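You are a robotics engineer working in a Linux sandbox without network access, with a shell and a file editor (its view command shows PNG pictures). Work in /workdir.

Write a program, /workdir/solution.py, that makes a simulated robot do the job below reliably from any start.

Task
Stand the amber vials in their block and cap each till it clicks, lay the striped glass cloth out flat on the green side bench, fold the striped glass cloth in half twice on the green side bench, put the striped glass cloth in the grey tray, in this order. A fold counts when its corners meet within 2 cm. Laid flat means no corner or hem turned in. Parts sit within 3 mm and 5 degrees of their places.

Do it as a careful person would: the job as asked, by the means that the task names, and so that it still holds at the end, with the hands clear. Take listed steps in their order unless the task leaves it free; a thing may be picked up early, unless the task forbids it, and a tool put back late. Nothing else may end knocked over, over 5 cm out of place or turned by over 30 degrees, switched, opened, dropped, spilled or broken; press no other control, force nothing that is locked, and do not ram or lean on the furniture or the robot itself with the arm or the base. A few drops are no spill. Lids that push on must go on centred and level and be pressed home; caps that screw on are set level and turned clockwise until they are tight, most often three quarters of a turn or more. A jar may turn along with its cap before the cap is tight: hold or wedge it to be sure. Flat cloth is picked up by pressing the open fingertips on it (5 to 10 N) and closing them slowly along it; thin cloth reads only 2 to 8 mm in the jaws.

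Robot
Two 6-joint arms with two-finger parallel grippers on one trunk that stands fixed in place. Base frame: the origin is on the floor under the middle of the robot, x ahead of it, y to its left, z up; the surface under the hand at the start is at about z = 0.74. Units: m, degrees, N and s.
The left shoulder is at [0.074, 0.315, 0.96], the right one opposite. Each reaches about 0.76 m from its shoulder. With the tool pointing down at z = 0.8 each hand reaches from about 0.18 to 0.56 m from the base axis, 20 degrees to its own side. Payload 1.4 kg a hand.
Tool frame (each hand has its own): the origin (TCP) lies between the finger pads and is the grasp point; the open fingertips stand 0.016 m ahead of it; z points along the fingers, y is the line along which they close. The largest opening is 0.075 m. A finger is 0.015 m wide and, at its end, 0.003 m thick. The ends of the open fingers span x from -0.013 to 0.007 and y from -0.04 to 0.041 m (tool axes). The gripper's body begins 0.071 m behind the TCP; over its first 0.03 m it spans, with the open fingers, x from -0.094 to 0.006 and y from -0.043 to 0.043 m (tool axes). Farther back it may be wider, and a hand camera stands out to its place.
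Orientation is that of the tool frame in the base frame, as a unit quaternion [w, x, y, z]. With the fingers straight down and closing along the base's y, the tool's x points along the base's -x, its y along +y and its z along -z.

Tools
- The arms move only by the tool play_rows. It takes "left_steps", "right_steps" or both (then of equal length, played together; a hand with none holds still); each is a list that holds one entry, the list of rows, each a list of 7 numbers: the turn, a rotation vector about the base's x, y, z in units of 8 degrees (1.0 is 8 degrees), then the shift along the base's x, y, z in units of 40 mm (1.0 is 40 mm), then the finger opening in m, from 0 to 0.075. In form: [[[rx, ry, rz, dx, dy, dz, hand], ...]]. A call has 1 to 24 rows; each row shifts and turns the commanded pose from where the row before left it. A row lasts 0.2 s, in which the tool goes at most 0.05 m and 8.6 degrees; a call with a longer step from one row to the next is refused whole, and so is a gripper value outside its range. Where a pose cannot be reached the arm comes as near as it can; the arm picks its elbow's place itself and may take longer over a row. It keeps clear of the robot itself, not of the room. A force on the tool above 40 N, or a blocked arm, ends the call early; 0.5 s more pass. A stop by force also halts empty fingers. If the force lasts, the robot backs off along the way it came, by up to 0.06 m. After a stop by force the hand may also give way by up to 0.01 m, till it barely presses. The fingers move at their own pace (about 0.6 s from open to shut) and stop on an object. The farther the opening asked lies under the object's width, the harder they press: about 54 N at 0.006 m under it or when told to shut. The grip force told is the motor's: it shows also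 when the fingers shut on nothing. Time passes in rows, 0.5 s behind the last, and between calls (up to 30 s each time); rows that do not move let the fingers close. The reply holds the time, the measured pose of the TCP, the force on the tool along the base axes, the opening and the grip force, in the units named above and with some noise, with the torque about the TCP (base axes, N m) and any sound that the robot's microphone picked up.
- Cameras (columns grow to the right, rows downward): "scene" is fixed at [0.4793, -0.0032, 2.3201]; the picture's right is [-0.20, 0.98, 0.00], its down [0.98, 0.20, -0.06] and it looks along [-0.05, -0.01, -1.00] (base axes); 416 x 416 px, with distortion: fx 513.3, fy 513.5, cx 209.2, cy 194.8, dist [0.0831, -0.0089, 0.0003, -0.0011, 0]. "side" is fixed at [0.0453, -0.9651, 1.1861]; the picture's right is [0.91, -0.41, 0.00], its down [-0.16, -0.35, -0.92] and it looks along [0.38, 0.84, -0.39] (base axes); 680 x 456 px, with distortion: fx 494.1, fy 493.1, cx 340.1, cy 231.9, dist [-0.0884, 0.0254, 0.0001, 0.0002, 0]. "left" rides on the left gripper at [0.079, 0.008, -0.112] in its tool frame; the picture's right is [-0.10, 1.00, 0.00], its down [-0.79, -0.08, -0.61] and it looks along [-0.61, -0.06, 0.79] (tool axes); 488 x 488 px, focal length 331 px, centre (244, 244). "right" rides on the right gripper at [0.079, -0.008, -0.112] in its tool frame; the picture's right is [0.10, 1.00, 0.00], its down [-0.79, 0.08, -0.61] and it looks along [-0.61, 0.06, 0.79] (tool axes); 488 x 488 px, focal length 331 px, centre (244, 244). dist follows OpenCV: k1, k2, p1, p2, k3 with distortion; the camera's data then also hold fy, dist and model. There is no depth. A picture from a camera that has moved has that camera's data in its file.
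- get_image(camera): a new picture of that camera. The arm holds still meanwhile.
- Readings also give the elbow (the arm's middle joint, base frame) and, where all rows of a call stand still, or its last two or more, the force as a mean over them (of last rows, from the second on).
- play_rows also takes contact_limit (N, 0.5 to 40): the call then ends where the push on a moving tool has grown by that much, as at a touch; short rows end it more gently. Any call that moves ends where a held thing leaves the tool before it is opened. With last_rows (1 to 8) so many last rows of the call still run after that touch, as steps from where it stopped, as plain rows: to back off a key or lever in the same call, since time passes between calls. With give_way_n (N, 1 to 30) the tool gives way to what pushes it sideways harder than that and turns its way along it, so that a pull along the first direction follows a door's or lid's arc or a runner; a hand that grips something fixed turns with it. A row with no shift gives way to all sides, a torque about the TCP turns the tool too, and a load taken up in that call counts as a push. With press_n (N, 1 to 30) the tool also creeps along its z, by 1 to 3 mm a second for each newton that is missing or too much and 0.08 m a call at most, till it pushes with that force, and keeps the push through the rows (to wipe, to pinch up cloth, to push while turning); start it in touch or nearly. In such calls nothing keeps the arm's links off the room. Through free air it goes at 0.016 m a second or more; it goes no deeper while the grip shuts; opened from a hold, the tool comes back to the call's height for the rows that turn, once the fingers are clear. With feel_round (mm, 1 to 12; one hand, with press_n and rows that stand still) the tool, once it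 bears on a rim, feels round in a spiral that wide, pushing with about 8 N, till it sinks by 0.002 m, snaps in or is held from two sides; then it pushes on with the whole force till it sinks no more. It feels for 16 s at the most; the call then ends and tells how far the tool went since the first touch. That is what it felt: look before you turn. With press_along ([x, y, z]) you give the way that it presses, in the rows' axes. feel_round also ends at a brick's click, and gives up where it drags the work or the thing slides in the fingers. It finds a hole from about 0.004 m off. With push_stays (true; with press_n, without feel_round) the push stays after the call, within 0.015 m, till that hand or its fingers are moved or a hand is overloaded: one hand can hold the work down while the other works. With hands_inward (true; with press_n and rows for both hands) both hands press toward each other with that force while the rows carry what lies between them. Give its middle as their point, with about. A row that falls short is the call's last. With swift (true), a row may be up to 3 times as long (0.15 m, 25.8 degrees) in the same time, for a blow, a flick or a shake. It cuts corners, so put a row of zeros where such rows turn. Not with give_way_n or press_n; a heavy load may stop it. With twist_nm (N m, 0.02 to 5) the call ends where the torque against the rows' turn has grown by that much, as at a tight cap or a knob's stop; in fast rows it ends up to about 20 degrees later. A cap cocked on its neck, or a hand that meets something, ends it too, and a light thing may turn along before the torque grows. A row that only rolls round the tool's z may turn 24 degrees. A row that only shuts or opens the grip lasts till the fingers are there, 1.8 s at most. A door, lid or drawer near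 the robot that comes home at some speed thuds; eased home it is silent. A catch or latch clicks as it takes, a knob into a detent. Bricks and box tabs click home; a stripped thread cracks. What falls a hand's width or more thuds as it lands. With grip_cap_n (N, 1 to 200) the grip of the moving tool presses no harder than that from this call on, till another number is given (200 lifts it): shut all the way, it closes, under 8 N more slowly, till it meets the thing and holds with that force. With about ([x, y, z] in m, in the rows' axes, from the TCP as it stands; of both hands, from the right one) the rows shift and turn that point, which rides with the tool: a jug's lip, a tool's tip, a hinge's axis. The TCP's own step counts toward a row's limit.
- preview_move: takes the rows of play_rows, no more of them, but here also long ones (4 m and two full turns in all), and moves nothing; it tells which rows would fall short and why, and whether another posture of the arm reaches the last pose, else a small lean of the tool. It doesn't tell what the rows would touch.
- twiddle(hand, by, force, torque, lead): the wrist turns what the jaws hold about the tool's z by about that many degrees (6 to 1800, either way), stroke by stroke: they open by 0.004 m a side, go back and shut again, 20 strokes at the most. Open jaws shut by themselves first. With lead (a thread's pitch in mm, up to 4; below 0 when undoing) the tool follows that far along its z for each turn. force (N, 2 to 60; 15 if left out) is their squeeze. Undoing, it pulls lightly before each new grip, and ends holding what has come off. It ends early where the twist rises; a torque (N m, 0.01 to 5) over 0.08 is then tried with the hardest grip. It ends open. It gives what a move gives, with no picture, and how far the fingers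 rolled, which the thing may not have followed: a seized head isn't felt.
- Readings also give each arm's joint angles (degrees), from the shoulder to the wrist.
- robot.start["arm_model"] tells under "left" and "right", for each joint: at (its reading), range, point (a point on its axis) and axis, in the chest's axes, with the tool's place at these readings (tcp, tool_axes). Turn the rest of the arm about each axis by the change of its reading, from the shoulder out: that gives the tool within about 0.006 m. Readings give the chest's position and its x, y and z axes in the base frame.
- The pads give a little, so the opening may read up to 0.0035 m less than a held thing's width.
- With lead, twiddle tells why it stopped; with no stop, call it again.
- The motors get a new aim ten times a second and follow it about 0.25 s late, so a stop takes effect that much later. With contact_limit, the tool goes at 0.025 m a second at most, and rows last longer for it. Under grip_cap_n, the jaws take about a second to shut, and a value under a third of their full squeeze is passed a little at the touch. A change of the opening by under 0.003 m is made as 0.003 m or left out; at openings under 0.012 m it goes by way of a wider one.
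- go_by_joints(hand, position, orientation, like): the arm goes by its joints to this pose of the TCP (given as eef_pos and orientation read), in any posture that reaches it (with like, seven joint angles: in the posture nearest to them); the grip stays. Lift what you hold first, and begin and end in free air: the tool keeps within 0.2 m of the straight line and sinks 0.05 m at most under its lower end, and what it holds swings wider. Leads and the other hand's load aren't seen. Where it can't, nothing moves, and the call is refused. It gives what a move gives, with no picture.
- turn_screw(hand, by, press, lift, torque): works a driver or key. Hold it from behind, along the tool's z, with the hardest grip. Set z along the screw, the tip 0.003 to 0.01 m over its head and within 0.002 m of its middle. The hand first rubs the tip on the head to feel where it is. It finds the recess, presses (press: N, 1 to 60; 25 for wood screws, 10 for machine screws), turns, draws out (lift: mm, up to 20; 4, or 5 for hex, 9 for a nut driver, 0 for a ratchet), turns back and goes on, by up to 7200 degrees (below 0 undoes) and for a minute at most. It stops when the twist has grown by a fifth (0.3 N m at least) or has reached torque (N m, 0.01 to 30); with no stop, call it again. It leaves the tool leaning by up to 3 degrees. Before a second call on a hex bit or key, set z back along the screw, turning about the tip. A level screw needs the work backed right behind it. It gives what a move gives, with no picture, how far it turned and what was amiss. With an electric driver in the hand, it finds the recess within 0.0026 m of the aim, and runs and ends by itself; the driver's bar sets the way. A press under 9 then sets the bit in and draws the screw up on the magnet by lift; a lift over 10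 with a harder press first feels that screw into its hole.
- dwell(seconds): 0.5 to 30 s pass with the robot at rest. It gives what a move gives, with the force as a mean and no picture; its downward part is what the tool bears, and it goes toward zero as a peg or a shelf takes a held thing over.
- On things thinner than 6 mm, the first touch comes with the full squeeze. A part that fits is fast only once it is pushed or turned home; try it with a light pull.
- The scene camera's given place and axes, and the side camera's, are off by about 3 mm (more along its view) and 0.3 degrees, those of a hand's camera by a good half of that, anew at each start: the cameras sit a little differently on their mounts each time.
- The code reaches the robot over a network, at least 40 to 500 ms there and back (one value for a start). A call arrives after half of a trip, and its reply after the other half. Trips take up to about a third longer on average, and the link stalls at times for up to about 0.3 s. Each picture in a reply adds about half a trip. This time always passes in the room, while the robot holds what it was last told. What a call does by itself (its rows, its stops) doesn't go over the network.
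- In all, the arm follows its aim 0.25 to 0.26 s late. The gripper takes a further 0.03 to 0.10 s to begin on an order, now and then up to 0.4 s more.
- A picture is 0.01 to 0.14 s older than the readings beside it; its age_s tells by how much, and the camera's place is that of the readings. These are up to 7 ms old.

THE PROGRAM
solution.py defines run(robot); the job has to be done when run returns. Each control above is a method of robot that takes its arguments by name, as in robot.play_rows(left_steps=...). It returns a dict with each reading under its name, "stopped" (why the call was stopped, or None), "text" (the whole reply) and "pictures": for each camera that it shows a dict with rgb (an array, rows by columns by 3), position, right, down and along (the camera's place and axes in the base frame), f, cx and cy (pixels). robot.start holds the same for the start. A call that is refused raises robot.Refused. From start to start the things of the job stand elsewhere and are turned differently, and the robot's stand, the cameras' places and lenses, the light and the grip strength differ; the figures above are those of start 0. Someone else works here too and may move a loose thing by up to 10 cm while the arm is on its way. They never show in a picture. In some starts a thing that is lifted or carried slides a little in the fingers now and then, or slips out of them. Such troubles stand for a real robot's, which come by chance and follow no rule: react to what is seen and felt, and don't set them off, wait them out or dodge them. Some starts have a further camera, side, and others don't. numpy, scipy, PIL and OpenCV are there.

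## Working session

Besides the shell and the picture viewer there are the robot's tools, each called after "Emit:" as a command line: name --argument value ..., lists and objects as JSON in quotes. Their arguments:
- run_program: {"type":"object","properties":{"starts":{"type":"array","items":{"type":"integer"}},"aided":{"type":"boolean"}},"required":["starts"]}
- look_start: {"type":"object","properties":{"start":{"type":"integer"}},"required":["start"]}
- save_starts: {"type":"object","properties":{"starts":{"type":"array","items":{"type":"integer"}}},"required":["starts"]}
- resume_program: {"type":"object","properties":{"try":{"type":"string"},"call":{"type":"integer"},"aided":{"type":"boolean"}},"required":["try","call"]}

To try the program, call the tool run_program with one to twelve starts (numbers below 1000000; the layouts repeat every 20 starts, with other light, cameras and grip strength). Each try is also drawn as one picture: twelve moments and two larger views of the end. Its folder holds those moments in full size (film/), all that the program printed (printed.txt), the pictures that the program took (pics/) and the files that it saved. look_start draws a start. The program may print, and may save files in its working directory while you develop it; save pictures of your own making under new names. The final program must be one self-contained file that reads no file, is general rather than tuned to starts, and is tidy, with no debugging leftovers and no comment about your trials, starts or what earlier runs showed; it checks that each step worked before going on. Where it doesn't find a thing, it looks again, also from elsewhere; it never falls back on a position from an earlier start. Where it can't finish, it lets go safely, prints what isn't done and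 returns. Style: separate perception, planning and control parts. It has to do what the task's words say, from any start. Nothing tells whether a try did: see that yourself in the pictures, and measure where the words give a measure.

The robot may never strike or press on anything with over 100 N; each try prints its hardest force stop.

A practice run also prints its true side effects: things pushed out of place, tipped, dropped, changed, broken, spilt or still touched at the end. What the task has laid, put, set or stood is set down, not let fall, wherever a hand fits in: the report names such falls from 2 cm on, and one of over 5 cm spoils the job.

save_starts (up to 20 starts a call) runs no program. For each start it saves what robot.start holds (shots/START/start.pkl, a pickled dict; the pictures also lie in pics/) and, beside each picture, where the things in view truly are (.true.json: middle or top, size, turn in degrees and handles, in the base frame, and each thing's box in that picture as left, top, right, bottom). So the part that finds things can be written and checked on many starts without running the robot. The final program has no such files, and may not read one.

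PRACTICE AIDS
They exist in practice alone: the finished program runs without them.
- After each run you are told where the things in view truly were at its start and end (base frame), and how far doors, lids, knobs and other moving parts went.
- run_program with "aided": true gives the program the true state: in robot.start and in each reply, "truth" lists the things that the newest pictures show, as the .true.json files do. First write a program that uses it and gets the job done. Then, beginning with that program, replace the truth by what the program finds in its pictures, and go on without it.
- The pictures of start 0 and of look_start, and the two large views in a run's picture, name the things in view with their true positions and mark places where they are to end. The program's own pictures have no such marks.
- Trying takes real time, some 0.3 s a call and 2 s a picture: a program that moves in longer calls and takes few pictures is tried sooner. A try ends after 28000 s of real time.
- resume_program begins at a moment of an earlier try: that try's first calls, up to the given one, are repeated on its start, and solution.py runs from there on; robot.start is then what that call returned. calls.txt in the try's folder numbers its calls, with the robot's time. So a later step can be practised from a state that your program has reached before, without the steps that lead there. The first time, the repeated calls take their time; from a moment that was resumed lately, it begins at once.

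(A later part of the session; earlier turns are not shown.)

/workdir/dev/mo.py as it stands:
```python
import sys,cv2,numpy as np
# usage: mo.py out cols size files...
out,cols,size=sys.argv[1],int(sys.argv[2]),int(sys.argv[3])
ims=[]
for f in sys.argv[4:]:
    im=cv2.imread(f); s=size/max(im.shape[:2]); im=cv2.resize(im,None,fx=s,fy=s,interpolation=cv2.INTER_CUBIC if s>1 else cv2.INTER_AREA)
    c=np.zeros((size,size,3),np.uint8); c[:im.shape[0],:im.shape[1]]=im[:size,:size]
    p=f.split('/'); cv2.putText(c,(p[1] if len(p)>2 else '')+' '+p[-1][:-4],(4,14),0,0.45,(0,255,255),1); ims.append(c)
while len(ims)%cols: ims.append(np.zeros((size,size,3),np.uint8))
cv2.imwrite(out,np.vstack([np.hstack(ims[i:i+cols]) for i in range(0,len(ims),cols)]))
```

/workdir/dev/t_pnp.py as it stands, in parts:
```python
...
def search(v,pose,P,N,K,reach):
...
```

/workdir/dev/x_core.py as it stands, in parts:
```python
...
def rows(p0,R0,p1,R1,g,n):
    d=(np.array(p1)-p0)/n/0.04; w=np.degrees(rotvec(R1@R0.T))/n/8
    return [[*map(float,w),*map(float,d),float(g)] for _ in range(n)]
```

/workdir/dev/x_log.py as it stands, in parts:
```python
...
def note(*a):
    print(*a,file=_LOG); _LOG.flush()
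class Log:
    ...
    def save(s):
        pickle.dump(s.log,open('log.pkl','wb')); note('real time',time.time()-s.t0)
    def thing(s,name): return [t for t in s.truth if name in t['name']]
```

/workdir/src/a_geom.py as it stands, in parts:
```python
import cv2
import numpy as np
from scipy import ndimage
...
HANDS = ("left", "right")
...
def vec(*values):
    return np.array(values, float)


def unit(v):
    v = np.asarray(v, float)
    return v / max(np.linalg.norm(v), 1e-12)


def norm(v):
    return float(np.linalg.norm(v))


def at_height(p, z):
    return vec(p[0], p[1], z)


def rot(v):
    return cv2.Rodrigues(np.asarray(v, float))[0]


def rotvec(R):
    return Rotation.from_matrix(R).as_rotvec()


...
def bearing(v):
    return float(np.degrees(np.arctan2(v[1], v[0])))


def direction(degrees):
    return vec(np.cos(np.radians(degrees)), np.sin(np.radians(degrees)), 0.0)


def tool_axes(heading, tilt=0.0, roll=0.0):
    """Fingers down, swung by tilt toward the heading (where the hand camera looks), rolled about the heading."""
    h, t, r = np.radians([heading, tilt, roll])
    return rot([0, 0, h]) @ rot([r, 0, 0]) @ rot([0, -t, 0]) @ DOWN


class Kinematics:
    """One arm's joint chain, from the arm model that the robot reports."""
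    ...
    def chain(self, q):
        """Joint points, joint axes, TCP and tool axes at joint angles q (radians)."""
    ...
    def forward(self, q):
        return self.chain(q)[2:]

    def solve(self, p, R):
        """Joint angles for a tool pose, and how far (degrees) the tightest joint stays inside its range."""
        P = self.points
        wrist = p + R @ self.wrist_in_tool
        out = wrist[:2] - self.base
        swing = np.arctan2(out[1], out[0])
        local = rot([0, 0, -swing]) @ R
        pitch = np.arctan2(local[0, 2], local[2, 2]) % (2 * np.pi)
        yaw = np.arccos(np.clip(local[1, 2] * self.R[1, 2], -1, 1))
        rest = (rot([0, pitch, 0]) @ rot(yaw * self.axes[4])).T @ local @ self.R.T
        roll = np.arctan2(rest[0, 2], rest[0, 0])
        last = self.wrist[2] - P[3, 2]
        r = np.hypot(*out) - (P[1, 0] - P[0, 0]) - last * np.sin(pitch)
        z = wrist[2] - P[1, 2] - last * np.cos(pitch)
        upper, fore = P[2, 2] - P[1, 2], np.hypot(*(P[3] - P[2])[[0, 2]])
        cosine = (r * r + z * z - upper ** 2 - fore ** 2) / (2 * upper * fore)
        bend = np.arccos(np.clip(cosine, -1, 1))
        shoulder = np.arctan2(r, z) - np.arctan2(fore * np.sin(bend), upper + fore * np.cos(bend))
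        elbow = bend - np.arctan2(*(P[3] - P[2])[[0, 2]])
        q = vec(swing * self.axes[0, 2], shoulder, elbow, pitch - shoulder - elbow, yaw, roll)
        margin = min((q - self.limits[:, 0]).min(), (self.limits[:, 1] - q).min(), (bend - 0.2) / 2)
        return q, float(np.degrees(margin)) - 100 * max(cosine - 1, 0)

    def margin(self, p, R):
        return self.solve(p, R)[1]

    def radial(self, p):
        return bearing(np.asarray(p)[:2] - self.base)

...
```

View /workdir/dev/v.png

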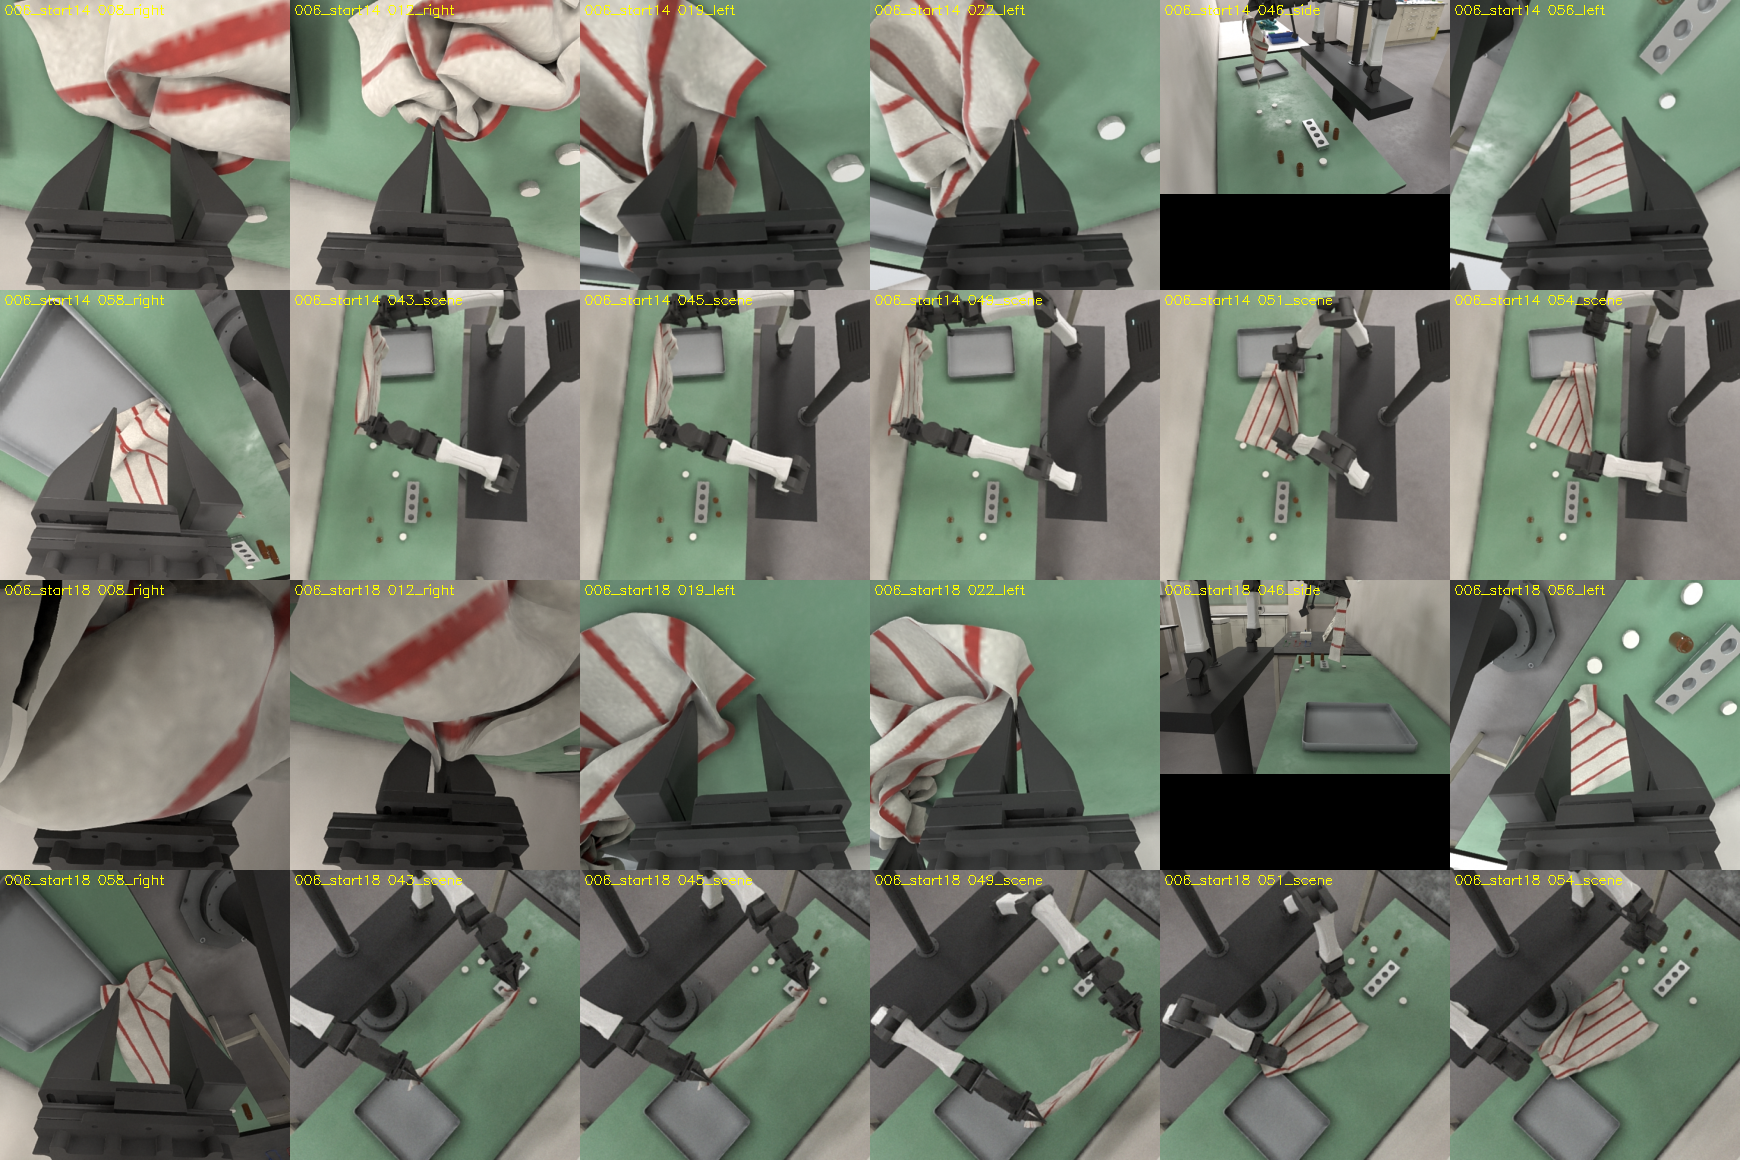

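```bash
cd /workdir; cat > dev/t_room.py <<'E'
exec(open('dev/lib.py').read()); exec(open('src/a_geom.py').read())
def rect(c,a,l,w): u=direction(a)[:2];v=direction(a+90)[:2]; return np.array([c+s*l/2*u+t*w/2*v for s,t in[(1,1),(1,-1),(-1,-1),(-1,1)]])
def gap(A,B):
    best=-9
    for P in(A,B):
        for i in range(2):
            n=unit(P[i]-P[i+1]); a,b=A@n,B@n; best=max(best,a.min()-b.max(),b.min()-a.max())
    return best
for i in range(20):
    T={}
    for c in ['scene','side','left','right']:
        for t in json.load(open(f'shots/{i}/pics/000_{c}.true.json'))['things']: T[t['name']]=t
    b=np.array(T['long vial block']['centre'][:2]); t=T['grey tray']; tc=np.array(t.get('top',t.get('centre'))[:2])
    near=b[0]-0.19; B=rect(b,90,0.172,0.052); Tr=rect(tc,t['yaw'],0.25,0.32)
    out=[]
    for angs in ([0],range(-20,21,4)):
      best=(-9,)
      for a in angs:
        for x in np.arange(near+0.15,0.52,0.01):
            for y in np.arange(b[1]-0.42,b[1]-0.28,0.005):
                C=rect(vec(x,y),90+a,0.45,0.33)
                if C[:,0].min()<near+0.01: continue
                reach=max(min(norm(c-vec(0.06,0.3)),norm(c-vec(0.06,-0.3))) for c in C)
                if reach>0.69: continue
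                g=min(gap(C,B),gap(C,Tr))
                if g>best[0]+1e-3: best=(round(g,3),a,round(x,3),round(y,3),round(reach,3))
      out.append(tuple(map(float,best)))
    print(i,'near %.3f'%near,'trayyaw',t['yaw'],'gap %.3f'%(b[1]-0.086-Tr[:,1].max()),out)
E
python3 dev/t_room.py
cat > dev/t_stiff.py <<'E'
exec(open('dev/lib.py').read()); exec(open('src/a_geom.py').read())
def quatR(q): return Rotation.from_quat([q[1],q[2],q[3],q[0]]).as_matrix()
L=pickle.load(open('runs/003_start0/log.pkl','rb')); s=L[0][2]
k=Kinematics(s['arm_model']['left'],np.array(s['chest position']))
p,R=np.array(s['left_eef_pos']),quatR(s['left_orientation'])
E=[];Tq=[]
for n,a,r in L[1:]:
    if n!='play_rows': continue
    for row in a['left_steps'][0]:
        p=p+np.array(row[3:6])*0.04; R=rot(np.radians(np.array(row[:3])*8))@R
    qc=k.solve(p,R)[0]; qm=k.solve(np.array(r['left_eef_pos']),quatR(r['left_orientation']))[0]
    P,Ax,t,_=k.chain(qm); F=np.array(r['left_force']);M=np.array(r['left_ft_torque'])
    if r['t']>29: E.append(qm-qc); Tq.append([Ax[j]@(np.cross(t-P[j],F)+M) for j in range(6)])
E=np.array(E);Tq=np.array(Tq)
for j in range(6): c=np.polyfit(E[:,j],Tq[:,j],1); print(j,c,np.corrcoef(E[:,j],Tq[:,j])[0,1],np.degrees(E[:,j].mean()),np.degrees(E[:,j].std()))
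L=pickle.load(open('runs/006_start14/log.pkl','rb'))
for i in (6,8,9): print(L[i][0],{a:b for a,b in L[i][1].items() if 'steps' not in a},[l for l in L[i][2]['text'].split('\n') if not l.startswith(('left','chest'))])
E
python3 dev/t_stiff.py
```

```text
0 near 0.252 trayyaw -94.0 gap 0.567 [(0.059, 0.0, 0.502, 0.01, 0.613), (0.061, -4.0, 0.452, 0.005, 0.578)]
1 near 0.252 trayyaw -80.0 gap 0.533 [(0.044, 0.0, 0.432, 0.025, 0.546), (0.05, 8.0, 0.462, 0.015, 0.608)]
2 near 0.202 trayyaw -107.0 gap 0.437 [(-0.007, 0.0, 0.382, 0.075, 0.51), (0.005, -20.0, 0.512, 0.055, 0.69)]
3 near 0.252 trayyaw -71.0 gap 0.459 [(0.004, 0.0, 0.432, -0.135, 0.577), (0.012, 12.0, 0.482, -0.145, 0.631)]
4 near 0.252 trayyaw -91.0 gap 0.596 [(0.073, 0.0, 0.492, -0.055, 0.611), (0.073, 0.0, 0.492, -0.055, 0.611)]
5 near 0.152 trayyaw -105.0 gap 0.441 [(0.004, 0.0, 0.502, -0.035, 0.617), (0.032, -16.0, 0.512, -0.02, 0.689)]
6 near 0.302 trayyaw -64.0 gap 0.424 [(-0.015, 0.0, 0.482, -0.02, 0.595), (-0.01, 8.0, 0.512, -0.025, 0.651)]
7 near 0.202 trayyaw -74.0 gap 0.494 [(0.02, 0.0, 0.382, -0.105, 0.519), (0.03, 12.0, 0.452, -0.11, 0.6)]
8 near 0.202 trayyaw -90.0 gap 0.466 [(0.007, 0.0, 0.382, 0.21, 0.564), (0.007, 0.0, 0.382, 0.21, 0.564)]
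9 near 0.202 trayyaw -94.0 gap 0.553 [(0.049, 0.0, 0.382, -0.135, 0.53), (0.051, -4.0, 0.402, -0.135, 0.568)]
10 near 0.202 trayyaw -116.0 gap 0.512 [(0.028, 0.0, 0.382, 0.285, 0.543), (0.03, 4.0, 0.442, 0.29, 0.605)]
11 near 0.252 trayyaw -111.0 gap 0.464 [(0.005, 0.0, 0.432, -0.04, 0.549), (0.009, -8.0, 0.472, -0.05, 0.625)]
12 near 0.202 trayyaw -93.0 gap 0.489 [(0.019, 0.0, 0.382, 0.0, 0.493), (0.019, 0.0, 0.382, 0.0, 0.493)]
13 near 0.302 trayyaw -111.0 gap 0.476 [(0.012, 0.0, 0.482, -0.195, 0.646), (0.012, 0.0, 0.482, -0.195, 0.646)]
14 near 0.202 trayyaw -83.0 gap 0.478 [(0.019, 0.0, 0.382, 0.05, 0.503), (0.024, 8.0, 0.472, 0.05, 0.625)]
15 near 0.252 trayyaw -114.0 gap 0.529 [(0.039, 0.0, 0.432, 0.03, 0.547), (0.04, -8.0, 0.462, 0.02, 0.602)]
16 near 0.252 trayyaw -96.0 gap 0.456 [(0.002, 0.0, 0.432, 0.165, 0.588), (0.003, -4.0, 0.482, 0.16, 0.613)]
17 near 0.252 trayyaw -108.0 gap 0.491 [(0.019, 0.0, 0.432, 0.15, 0.582), (0.019, -4.0, 0.452, 0.145, 0.58)]
18 near 0.302 trayyaw -90.0 gap 0.467 [(0.008, 0.0, 0.482, 0.06, 0.602), (0.008, 0.0, 0.482, 0.06, 0.602)]
19 near 0.252 trayyaw -81.0 gap 0.551 [(0.057, 0.0, 0.432, 0.01, 0.544), (0.063, 8.0, 0.482, 0.005, 0.626)]
0 [6.861 0.032] 0.2080305241184 -0.08740412845240031 0.2830984575667881
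1 [-6.765  0.014] -0.5362013019433859 -0.14895660371512684 0.883800704716403
2 [25.296 -0.055] 0.7334010918652879 0.13776846828474043 0.8037709382673508
3 [-18.579   0.009] -0.6101404195859976 0.038087653118865604 0.6162772098868612
4 [ 2.224 -0.01 ] 0.20970942090913608 0.13125429081717116 0.4917023626709026
5 [2.664 0.023] 0.34355376006042415 -0.11651522501781958 0.37056823633794905
play_rows {'contact_limit': 4} ['t: 10.3', 'right_eef_pos: [0.5224, -0.0714, 0.763]', 'right_orientation: [0.094, -0.222, 0.97, 0.019]', 'right_force: [0.5, 1.2, 1.9]', 'right_ft_torque: [0.01, 0.01, -0.03]', 'right_opening: 0.0449', 'right_gripper_force: 0.1', 'right_joint angles: [26.4, 68.5, 0.0, 46.6, 53.9, 90.4, 0.6]', 'right_elbow: [0.2981, -0.1821, 1.0571]', "right joints allow a turn about the tool's z of: [120.0, -120.0]", "stopped in row 2 (right hand): the force on the tool changed by as much as was asked; the commanded pose now lies on the row's line, as far along as the tool got"]
play_rows {'press_n': 6, 'press_along': [0, 0, -1]} ['t: 14.2', 'right_eef_pos: [0.5275, -0.0691, 0.7592]', 'right_orientation: [0.106, -0.221, 0.969, 0.022]', 'right_force: [-2.3, 0.0, 6.0]', 'right_mean force: [-1.2, -0.62, 3.46]', 'right_ft_torque: [-0.08, 0.03, 0.02]', 'right_opening: 0.0013', 'right_gripper_force: 46.2', 'right_joint angles: [26.3, 68.6, 0.0, 47.2, 51.8, 90.4, 0.6]', 'right_elbow: [0.2981, -0.182, 1.0561]', "right joints allow a turn about the tool's z of: [120.0, -120.0]"]
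play_rows {} ['t: 15.4', 'right_eef_pos: [0.5103, -0.0762, 0.8145]', 'right_orientation: [0.083, -0.227, 0.97, 0.018]', 'right_force: [0.2, -0.6, -0.6]', 'right_ft_torque: [-0.01, -0.06, -0.01]', 'right_opening: 0.0013', 'right_gripper_force: 45.6', 'right_joint angles: [26.5, 62.7, 0.0, 46.2, 61.4, 90.3, 0.2]', 'right_elbow: [0.288, -0.1859, 1.0809]', "right joints allow a turn about the tool's z of: [120.0, -120.0]"]
```

```bash
cd /workdir
cat > src/c_ctrl.py <<'E'


# =====================================================================================================
# Control
# =====================================================================================================

OPEN = 0.075
ROW_SHIFT, ROW_TURN, ROW_TIME, ROWS_PER_CALL = 0.04, 8.0, 0.2, 24
JOINT_LAG = np.radians([0.22, 0.75, 0.6, 0.4, 0.45, 0.28])


class Trouble(Exception):
    """A step that did not work."""


class Arms:
    """Moves the two hands. All poses are true ones; the arm models turn them into the robot's own."""

    def __init__(self, robot):
        self.robot = robot
        self.reading = robot.start
        self.model = {h: ArmModel(robot.start, h) for h in HANDS}
        self.told = {h: self.read(h) for h in HANDS}
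        self.jaws = {h: OPEN for h in HANDS}
        self.heard = ""

    def read(self, hand):
        w, x, y, z = self.reading[hand + "_orientation"]
        return np.array(self.reading[hand + "_eef_pos"], float), Rotation.from_quat([x, y, z, w]).as_matrix()

    def pose(self, hand):
        return self.model[hand].true_pose(*self.read(hand))

    def aim(self, hand):
        return self.model[hand].true_pose(*self.told[hand])

    def opening(self, hand):
        return float(self.reading[hand + "_opening"])

    def force(self, hand):
        return np.array(self.reading.get(hand + "_mean force", self.reading[hand + "_force"]), float)

    def play(self, tracks, **options):
        """Runs one (position, axes, opening) per row and hand. Tells why it stopped, if it did."""
        self.heard = ""
        count = len(next(iter(tracks.values())))
        size = int(np.ceil(count / np.ceil(count / ROWS_PER_CALL)))
        for first in range(0, count, size):
            steps, paths = {}, {}
            for hand, track in tracks.items():
                rows, paths[hand] = [], [self.told[hand]]
                for p, R, jaws in track[first:first + size]:
                    (p0, R0), (p1, R1) = paths[hand][-1], self.model[hand].read_pose(p, R)
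                    turn, shift = np.degrees(rotvec(R1 @ R0.T)) / ROW_TURN, (p1 - p0) / ROW_SHIFT
                    rows.append([float(v) for v in (*turn, *shift, np.clip(jaws, 0, OPEN))])
                    paths[hand].append((p1, R1))
                steps[hand + "_steps"] = [rows]
            self.reading = reply = self.robot.play_rows(**steps, **options)
            self.heard += reply["text"]
            for hand, path in paths.items():
                self.jaws[hand] = steps[hand + "_steps"][0][-1][6]
                self.told[hand] = self.last_command(hand, path, reply)
            if reply["stopped"]:
                return reply["stopped"]
        return None

    def last_command(self, hand, path, reply):
        """Where a call has left the commanded pose."""
        if reply["stopped"] and "on the row's line" in reply["stopped"]:
            row = int(re.search(r"row (\d+)", reply["stopped"]).group(1))
            (p0, R0), (p1, R1) = path[row - 1], path[row]
            part = (self.read(hand)[0] - p0) @ (p1 - p0) / max((p1 - p0) @ (p1 - p0), 1e-10)
            return p0 + (p1 - p0) * part, rot(rotvec(R1 @ R0.T) * np.clip(part, 0, 1)) @ R0
        if reply["stopped"] or any(key.startswith(hand + " hand") for key in reply):
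            return self.read(hand)
        return path[-1]

    def line(self, hand, start, end, count):
        """Poses from start to end: straight where the arm can, else by way of its joints."""
        (p0, R0), (p1, R1), model = start, end, self.model[hand]
        turn, parts = rotvec(R1 @ R0.T), np.arange(1, count + 1) / count
        poses = [(p0 + (p1 - p0) * s, rot(turn * s) @ R0) for s in parts]
        if min(model.margin(p, R) for p, R in poses) < min(model.margin(p0, R0), model.margin(p1, R1), 1.0) - 0.2:
            q0, q1 = model.solve(p0, R0)[0], model.solve(p1, R1)[0]
            poses = [model.forward(q0 + (q1 - q0) * s) for s in parts]
        return poses

    def plan(self, stations, speed, turn_speed=40.0):
        """Rows through stations, each {hand: (position, axes[, opening])}; the hands arrive together."""
        hands = [h for h in HANDS if any(h in station for station in stations)]
        tracks = {h: [] for h in hands}
        at, jaws = {h: self.aim(h) for h in hands}, dict(self.jaws)
        for station in stations:
            goal = {h: (np.asarray(station[h][0], float), station[h][1]) if h in station else at[h] for h in hands}
            jaws.update({h: station[h][2] for h in station if len(station[h]) > 2})
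            count = 1
            while True:
                lines = {h: self.line(h, at[h], goal[h], count) for h in hands}
                excess = max(max(norm(b[0] - a[0]) / speed, np.degrees(norm(rotvec(b[1] @ a[1].T))) / turn_speed)
                             for h in hands for a, b in zip([at[h]] + lines[h], lines[h])) / ROW_TIME
                if excess <= 1.0:
                    break
                count = max(count + 1, int(np.ceil(count * excess)))
            for h in hands:
                tracks[h] += [(p, R, jaws[h]) for p, R in lines[h]]
            at = goal
        return tracks

    def through(self, stations, speed=0.22, **options):
        return self.play(self.plan(stations, speed), **options)

    def move(self, hand, p, R=None, jaws=None, **options):
        R = self.aim(hand)[1] if R is None else R
        return self.through([{hand: (p, R, self.jaws[hand] if jaws is None else jaws)}], **options)

    def shift(self, hand, by, **options):
        return self.move(hand, self.aim(hand)[0] + by, **options)

    def hold(self, hand, rows=2, jaws=None, **options):
        return self.play({hand: [(*self.aim(hand), self.jaws[hand] if jaws is None else jaws)] * rows}, **options)

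    def settle(self, goals, within=0.0008, tries=4):
        """Brings hands onto {hand: (position, axes)} in spite of the joints' friction."""
        for _ in range(tries):
            station = {}
            for hand, (p, R) in goals.items():
                model, now = self.model[hand], self.pose(hand)
                if norm(now[0] - p) < within and norm(rotvec(now[1] @ R.T)) < 0.01:
                    continue
                want, have, told = (model.solve(*pose)[0] for pose in ((p, R), now, self.aim(hand)))
                miss = want - have
                lead = np.sign(miss) * np.maximum(JOINT_LAG, np.sign(miss) * (told - have))
                station[hand] = model.forward(np.where(np.abs(miss) > 0.001, want + lead, told))
            if not station:
                break
            self.through([station])
E
cat >> src/a_geom.py <<'E'


class ArmModel(Kinematics):
    """Kinematics with what calibration finds: joint offsets, sag under gravity and the camera's seat."""

    SPREAD = np.r_[np.radians([0.5, 0.7, 1.0, 1.5, 1.5, 1.5]), np.radians([0.4, 0.2]), [0.002] * 3, [0.003] * 3]

    def __init__(self, start, hand):
        super().__init__(start["arm_model"][hand], np.array(start["chest position"], float))
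        picture, model = start["pictures"][hand], start["arm_model"][hand]
        tool = Rotation.from_matrix(np.array(model["tool_axes"], float).T).as_matrix()
        camera = Rotation.from_matrix(np.column_stack([picture[k] for k in ("right", "down", "along")])).as_matrix()
        self.seat = tool.T @ (np.array(picture["position"]) - start[hand + "_eef_pos"]), tool.T @ camera
        self.errors = np.zeros(len(self.SPREAD))

    def deviation(self, q, errors=None):
        e = self.errors if errors is None else errors
        return e[:6] + vec(0, e[6] * (np.sin(q[1]) - 0.6), 0, e[7] * np.tanh(4 * np.sin(q[1:4].sum())), 0, 0)

    def true_pose(self, p, R):
        q = self.solve(p, R)[0]
        return self.forward(q + self.deviation(q))

    def read_pose(self, p, R):
        q = self.solve(p, R)[0]
        return self.forward(q - self.deviation(q - self.deviation(q)))

    def margin(self, p, R):
        return self.solve(p, R, self.errors[:6])[1]
E
python3 - <<'E'
s=open('/workdir/src/a_geom.py').read()
s=s.replace("import cv2\n","import re\n\nimport cv2\n",1)
s=s.replace("def solve(self, p, R):","def solve(self, p, R, offsets=0.0):")
s=s.replace("""        margin = min((q - self.limits[:, 0]).min(), (self.limits[:, 1] - q).min(), (bend - 0.2) / 2)""","""        read = q - offsets
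        margin = min((read - self.limits[:, 0]).min(), (self.limits[:, 1] - read).min(), (bend - 0.2) / 2)""")
s=s.replace("""    def margin(self, p, R):
        return self.solve(p, R)[1]

""","",1)
open('/workdir/src/a_geom.py','w').write(s)
E
cat > dev/e3.py <<'E'

def run(robot):
    R=Log(robot)
    try: go(R)
    finally: R.save()
def go(R):
    A=Arms(R)
    def corners():
        R.get_image(camera='scene'); c=R.thing('cloth'); return np.array(c[0]['own_corners'])
    def st(tag):
        c=R.thing('cloth')
        note(tag,'#',R.n,'t',A.reading['t'],*[(A.pose(h)[0].round(3).tolist(),A.opening(h),A.force(h).tolist()) for h in HANDS],'\n     ',c and (c[0]['own_corners'],c[0]['lies_open']))
    def tilt_for(h,p,hd=None,lo=0):
        hd=A.model[h].radial(p) if hd is None else hd
        for t in range(lo,110,2):
            if A.model[h].margin(p,tool_axes(hd,t))>3: return tool_axes(hd,t)
        raise Trouble('reach %s %s'%(h,p))
    def pinch(P,hd=None,w=0.04):
        Rm={h:tilt_for(h,at_height(p,0.79),hd,lo=4) for h,p in P.items()}
        A.through([{h:(at_height(p,0.86),tilt_for(h,at_height(p,0.86),hd,lo=4),w) for h,p in P.items()},{h:(at_height(p,0.775),Rm[h]) for h,p in P.items()}])
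        A.settle({h:(at_height(p,0.775),Rm[h]) for h,p in P.items()},0.002,2)
        T={h:at_height(p,0.74)-0.016*Rm[h][:,2]-vec(0,0,0.015) for h,p in P.items()}
        A.through([{h:(T[h],Rm[h]) for h in P}],speed=0.06); st('down')
        for h in P: R.get_image(camera=h)
        A.play({h:[(T[h],Rm[h],g) for g in np.linspace(w*0.8,0,5)] for h in P}); 
        A.through([{h:(at_height(p,0.80),tilt_for(h,at_height(p,0.81),hd,lo=4)) for h,p in P.items()}]); st('pinched')
        for h in P: R.get_image(camera=h)
    near=0.252; yc=0.01
    def both(x,z,w,t=None,hd=None):
        S={}
        for h,s in (('left',1),('right',-1)):
            p=vec(x,yc+s*w/2,z); S[h]=(p,tilt_for(h,p,hd,lo=t or 0))
        return S
    def release():
        A.play({h:[(*A.aim(h),g) for g in (0.01,0.02,0.03,0.04)] for h in HANDS})
        A.through([{h:(A.aim(h)[0]+vec(0,0,0.06),A.aim(h)[1]) for h in HANDS},both(0.25,0.98,0.7,10)]); corners(); st('free')
    def spread_lay(w0,wmax):
        A.through([both(0.5,1.0,w0,45),both(0.55,1.15,w0,75)]); st('up')
        for w in np.arange(w0+0.02,wmax,0.02):
            A.through([both(0.55,1.15,w,75)])
            sep=A.pose('left')[0][1]-A.pose('right')[0][1]
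            note('w %.3f %.3f'%(w,sep),A.force('left'),A.force('right'))
            if sep<w-0.022: break
        w=sep-0.005
        A.through([both(0.68,1.10,w,75)]); corners(); st('far')
        A.through([both(0.48,0.92,w,40),both(0.35,0.80,w,10),both(near+0.05,0.757,w,4)],speed=0.15); corners(); st('laid')
        release()
    c=corners(); cen=np.array(R.thing('cloth')[0]['centre'])
    A.through([both(0.25,0.98,0.7,10)])
    # one corner, hang, lay the tail toward the right hand
    p=c[3]+vec(-0.018,-0.033,0)
    pinch({'left':p})
    t=vec(0.42,-0.08,1.3); A.move('left',t,tilt_for('left',t,lo=80)); corners(); st('hung')
    t=vec(0.42,0.15,1.08); A.move('left',t,tilt_for('left',t,lo=50),speed=0.15); c=corners(); st('tail')
    p=c[1]+0.04*unit(at_height(t-c[1],0)); pinch({'right':p})
    spread_lay(0.36,0.56)
    for h in HANDS:
        p=A.aim(h)[0]; A.move(h,at_height(p,1.0),tilt_for(h,at_height(p,1.0),bearing(vec(0.5,yc,0)-p))); R.get_image(camera=h)
E
cat src/a_geom.py src/c_ctrl.py dev/x_log.py dev/e3.py > solution.py
```

```text
(no output)
```

Emit:
run_program --starts '[0]' --aided true

```text
start 0: the program ran to its end; ended at 61 s after 43 calls; force stops 0; side effects: none; picture: runs/007_start0/film.png
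truly, at the start (base frame, m): amber vial middle [0.515, 0.42, 0.766], turned 52.0 degrees; amber vial middle [0.289, 0.198, 0.766], turned 8.0 degrees; amber vial middle [0.665, 0.475, 0.766], turned -99.0 degrees; amber vial middle [0.597, 0.507, 0.766], turned 42.0 degrees; white snap cap middle [0.367, 0.4, 0.746], turned 42.0 degrees; white snap cap middle [0.497, 0.167, 0.746], turned -69.0 degrees; white snap cap middle [0.316, 0.267, 0.746], turned 51.0 degrees; white snap cap middle [0.392, 0.197, 0.746], turned -103.0 degrees; striped glass cloth middle [0.489, -0.044, 0.763], its own corners [[0.587, -0.025, 0.741], [0.57, -0.131, 0.741], [0.483, -0.042, 0.785], [0.416, 0.075, 0.742]], 23% lying open; grey tray top [0.472, -0.409, 0.744], turned -94.0 degrees; long vial block middle [0.442, 0.38, 0.751], turned -90.0 degrees
truly, at the end (base frame, m): amber vial middle [0.515, 0.42, 0.766], turned 52.0 degrees; amber vial middle [0.288, 0.198, 0.766], turned 8.0 degrees; amber vial middle [0.665, 0.475, 0.766], turned -99.0 degrees; amber vial middle [0.597, 0.507, 0.766], turned 42.0 degrees; white snap cap middle [0.367, 0.4, 0.746], turned 42.0 degrees; white snap cap middle [0.497, 0.167, 0.746], turned -69.0 degrees; white snap cap middle [0.332, 0.233, 0.746], turned 103.0 degrees; white snap cap middle [0.367, 0.199, 0.746], turned -98.0 degrees; striped glass cloth middle [0.36, 0.002, 0.746], its own corners [[0.544, -0.093, 0.741], [0.266, -0.258, 0.741], [0.511, 0.109, 0.748], [0.324, 0.272, 0.741]], 56% lying open; green side bench top [0.542, 0.01, 0.74], turned -90.0 degrees; grey tray top [0.474, -0.413, 0.744], turned -93.0 degrees; long vial block middle [0.442, 0.38, 0.751], turned -90.0 degrees; grey tray middle [0.474, -0.413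, 0.755], turned -93.0 degrees
```

```bash
cd /workdir; d=$(ls -d runs/* | tail -1); cat $d/note.txt | cut -c1-190; python3 dev/mo.py dev/v.png 4 400 $(ls $d/pics/*.png | grep -v 000_ | tail -12)
```

```text
down # 5 t 7.1 ([0.399, 0.042, 0.759], 0.0402, [1.5, -0.3, 9.3]) ([0.25, -0.341, 0.982], 0.0749, [1.0, -0.8, 0.7]) 
      ([[0.587, -0.025, 0.741], [0.57, -0.131, 0.741], [0.483, -0.042, 0.785], [0.416, 0.075, 0.741]], 0.23)
pinched # 8 t 11.0 ([0.394, 0.046, 0.791], 0.002, [-0.7, -0.5, -0.6]) ([0.25, -0.341, 0.982], 0.0749, [0.6, 0.4, 0.2]) 
      ([[0.587, -0.025, 0.741], [0.57, -0.131, 0.741], [0.48, -0.042, 0.786], [0.398, 0.059, 0.76]], 0.23)
hung # 11 t 14.1 ([0.418, -0.077, 1.297], 0.002, [-0.2, -0.1, -1.2]) ([0.25, -0.341, 0.981], 0.0749, [1.8, -0.1, -0.3]) 
      ([[0.389, -0.131, 0.916], [0.508, -0.135, 0.799], [0.377, -0.119, 1.012], [0.44, -0.092, 1.283]], 0.12)
tail # 13 t 17.0 ([0.42, 0.149, 1.079], 0.002, [1.1, -0.8, 1.0]) ([0.249, -0.341, 0.981], 0.0749, [-0.4, -0.1, 0.1]) 
      ([[0.435, 0.12, 0.741], [0.496, -0.109, 0.744], [0.393, 0.118, 0.78], [0.438, 0.149, 1.056]], 0.18)
down # 17 t 22.6 ([0.42, 0.149, 1.078], 0.002, [1.0, -0.3, 1.4]) ([0.488, -0.07, 0.758], 0.0398, [0.1, -1.1, 6.7]) 
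      ([[0.435, 0.12, 0.741], [0.497, -0.109, 0.741], [0.402, 0.109, 0.78], [0.437, 0.149, 1.056]], 0.18)
pinched # 20 t 26.2 ([0.42, 0.149, 1.078], 0.002, [0.5, -0.3, 0.6]) ([0.48, -0.074, 0.786], 0.0023, [-0.1, -0.3, -1.0]) 
      ([[0.438, 0.121, 0.741], [0.473, -0.094, 0.752], [0.402, 0.11, 0.78], [0.437, 0.15, 1.056]], 0.17)
up # 22 t 29.0 ([0.547, 0.186, 1.134], 0.002, [-0.4, 0.5, -1.1]) ([0.55, -0.165, 1.137], 0.0023, [1.9, 1.1, 1.2]) 
      ([[0.575, -0.125, 0.91], [0.575, -0.17, 1.111], [0.541, 0.147, 0.837], [0.571, 0.188, 1.121]], 0.21)
w 0.380 0.373 [ 1.  -0.1 -1.3] [1.7 1.3 0.5]
w 0.400 0.392 [-0.1  0.5 -0.2] [ 0.7  0.7 -0.7]
w 0.420 0.414 [2.3 0.  0.5] [ 1.7  0.7 -0.8]
w 0.440 0.434 [ 1.4 -0.8 -0.3] [0.7 0.6 1.1]
w 0.460 0.453 [ 1.4 -1.2  0.1] [0.4 1.1 0.6]
w 0.480 0.472 [ 0.6 -0.7  0.4] [0.1 1.4 0.7]
w 0.500 0.489 [ 2.3 -1.  -0.3] [3.1 1.4 0.3]
w 0.520 0.507 [ 1.2 -1.2  0.2] [1.4 0.4 1.4]
w 0.540 0.521 [ 1.  -1.5 -0.2] [1.7 2.2 0.7]
w 0.560 0.533 [ 0.3 -2.3  0.3] [-0.1  1.9 -0.1]
far # 34 t 38.2 ([0.674, 0.27, 1.1], 0.002, [-3.4, 0.0, -1.6]) ([0.675, -0.246, 1.1], 0.0023, [-2.8, -0.7, -1.4]) 
      ([[0.746, -0.101, 0.914], [0.698, -0.256, 1.076], [0.708, 0.115, 0.842], [0.698, 0.276, 1.087]], 0.18)
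laid # 36 t 42.5 ([0.316, 0.269, 0.77], 0.002, [1.1, -1.7, 2.9]) ([0.311, -0.248, 0.762], 0.0023, [-0.6, 2.0, 1.8]) 
      ([[0.543, -0.092, 0.741], [0.303, -0.27, 0.741], [0.512, 0.103, 0.747], [0.315, 0.283, 0.75]], 0.55)
free # 39 t 55.8 ([0.249, 0.359, 0.979], 0.0402, [0.2, -0.8, -2.2]) ([0.25, -0.338, 0.976], 0.0402, [0.3, 1.1, -2.1]) 
      ([[0.544, -0.093, 0.741], [0.266, -0.258, 0.741], [0.511, 0.109, 0.748], [0.324, 0.272, 0.741]], 0.56)
real time 138.7644362449646
```

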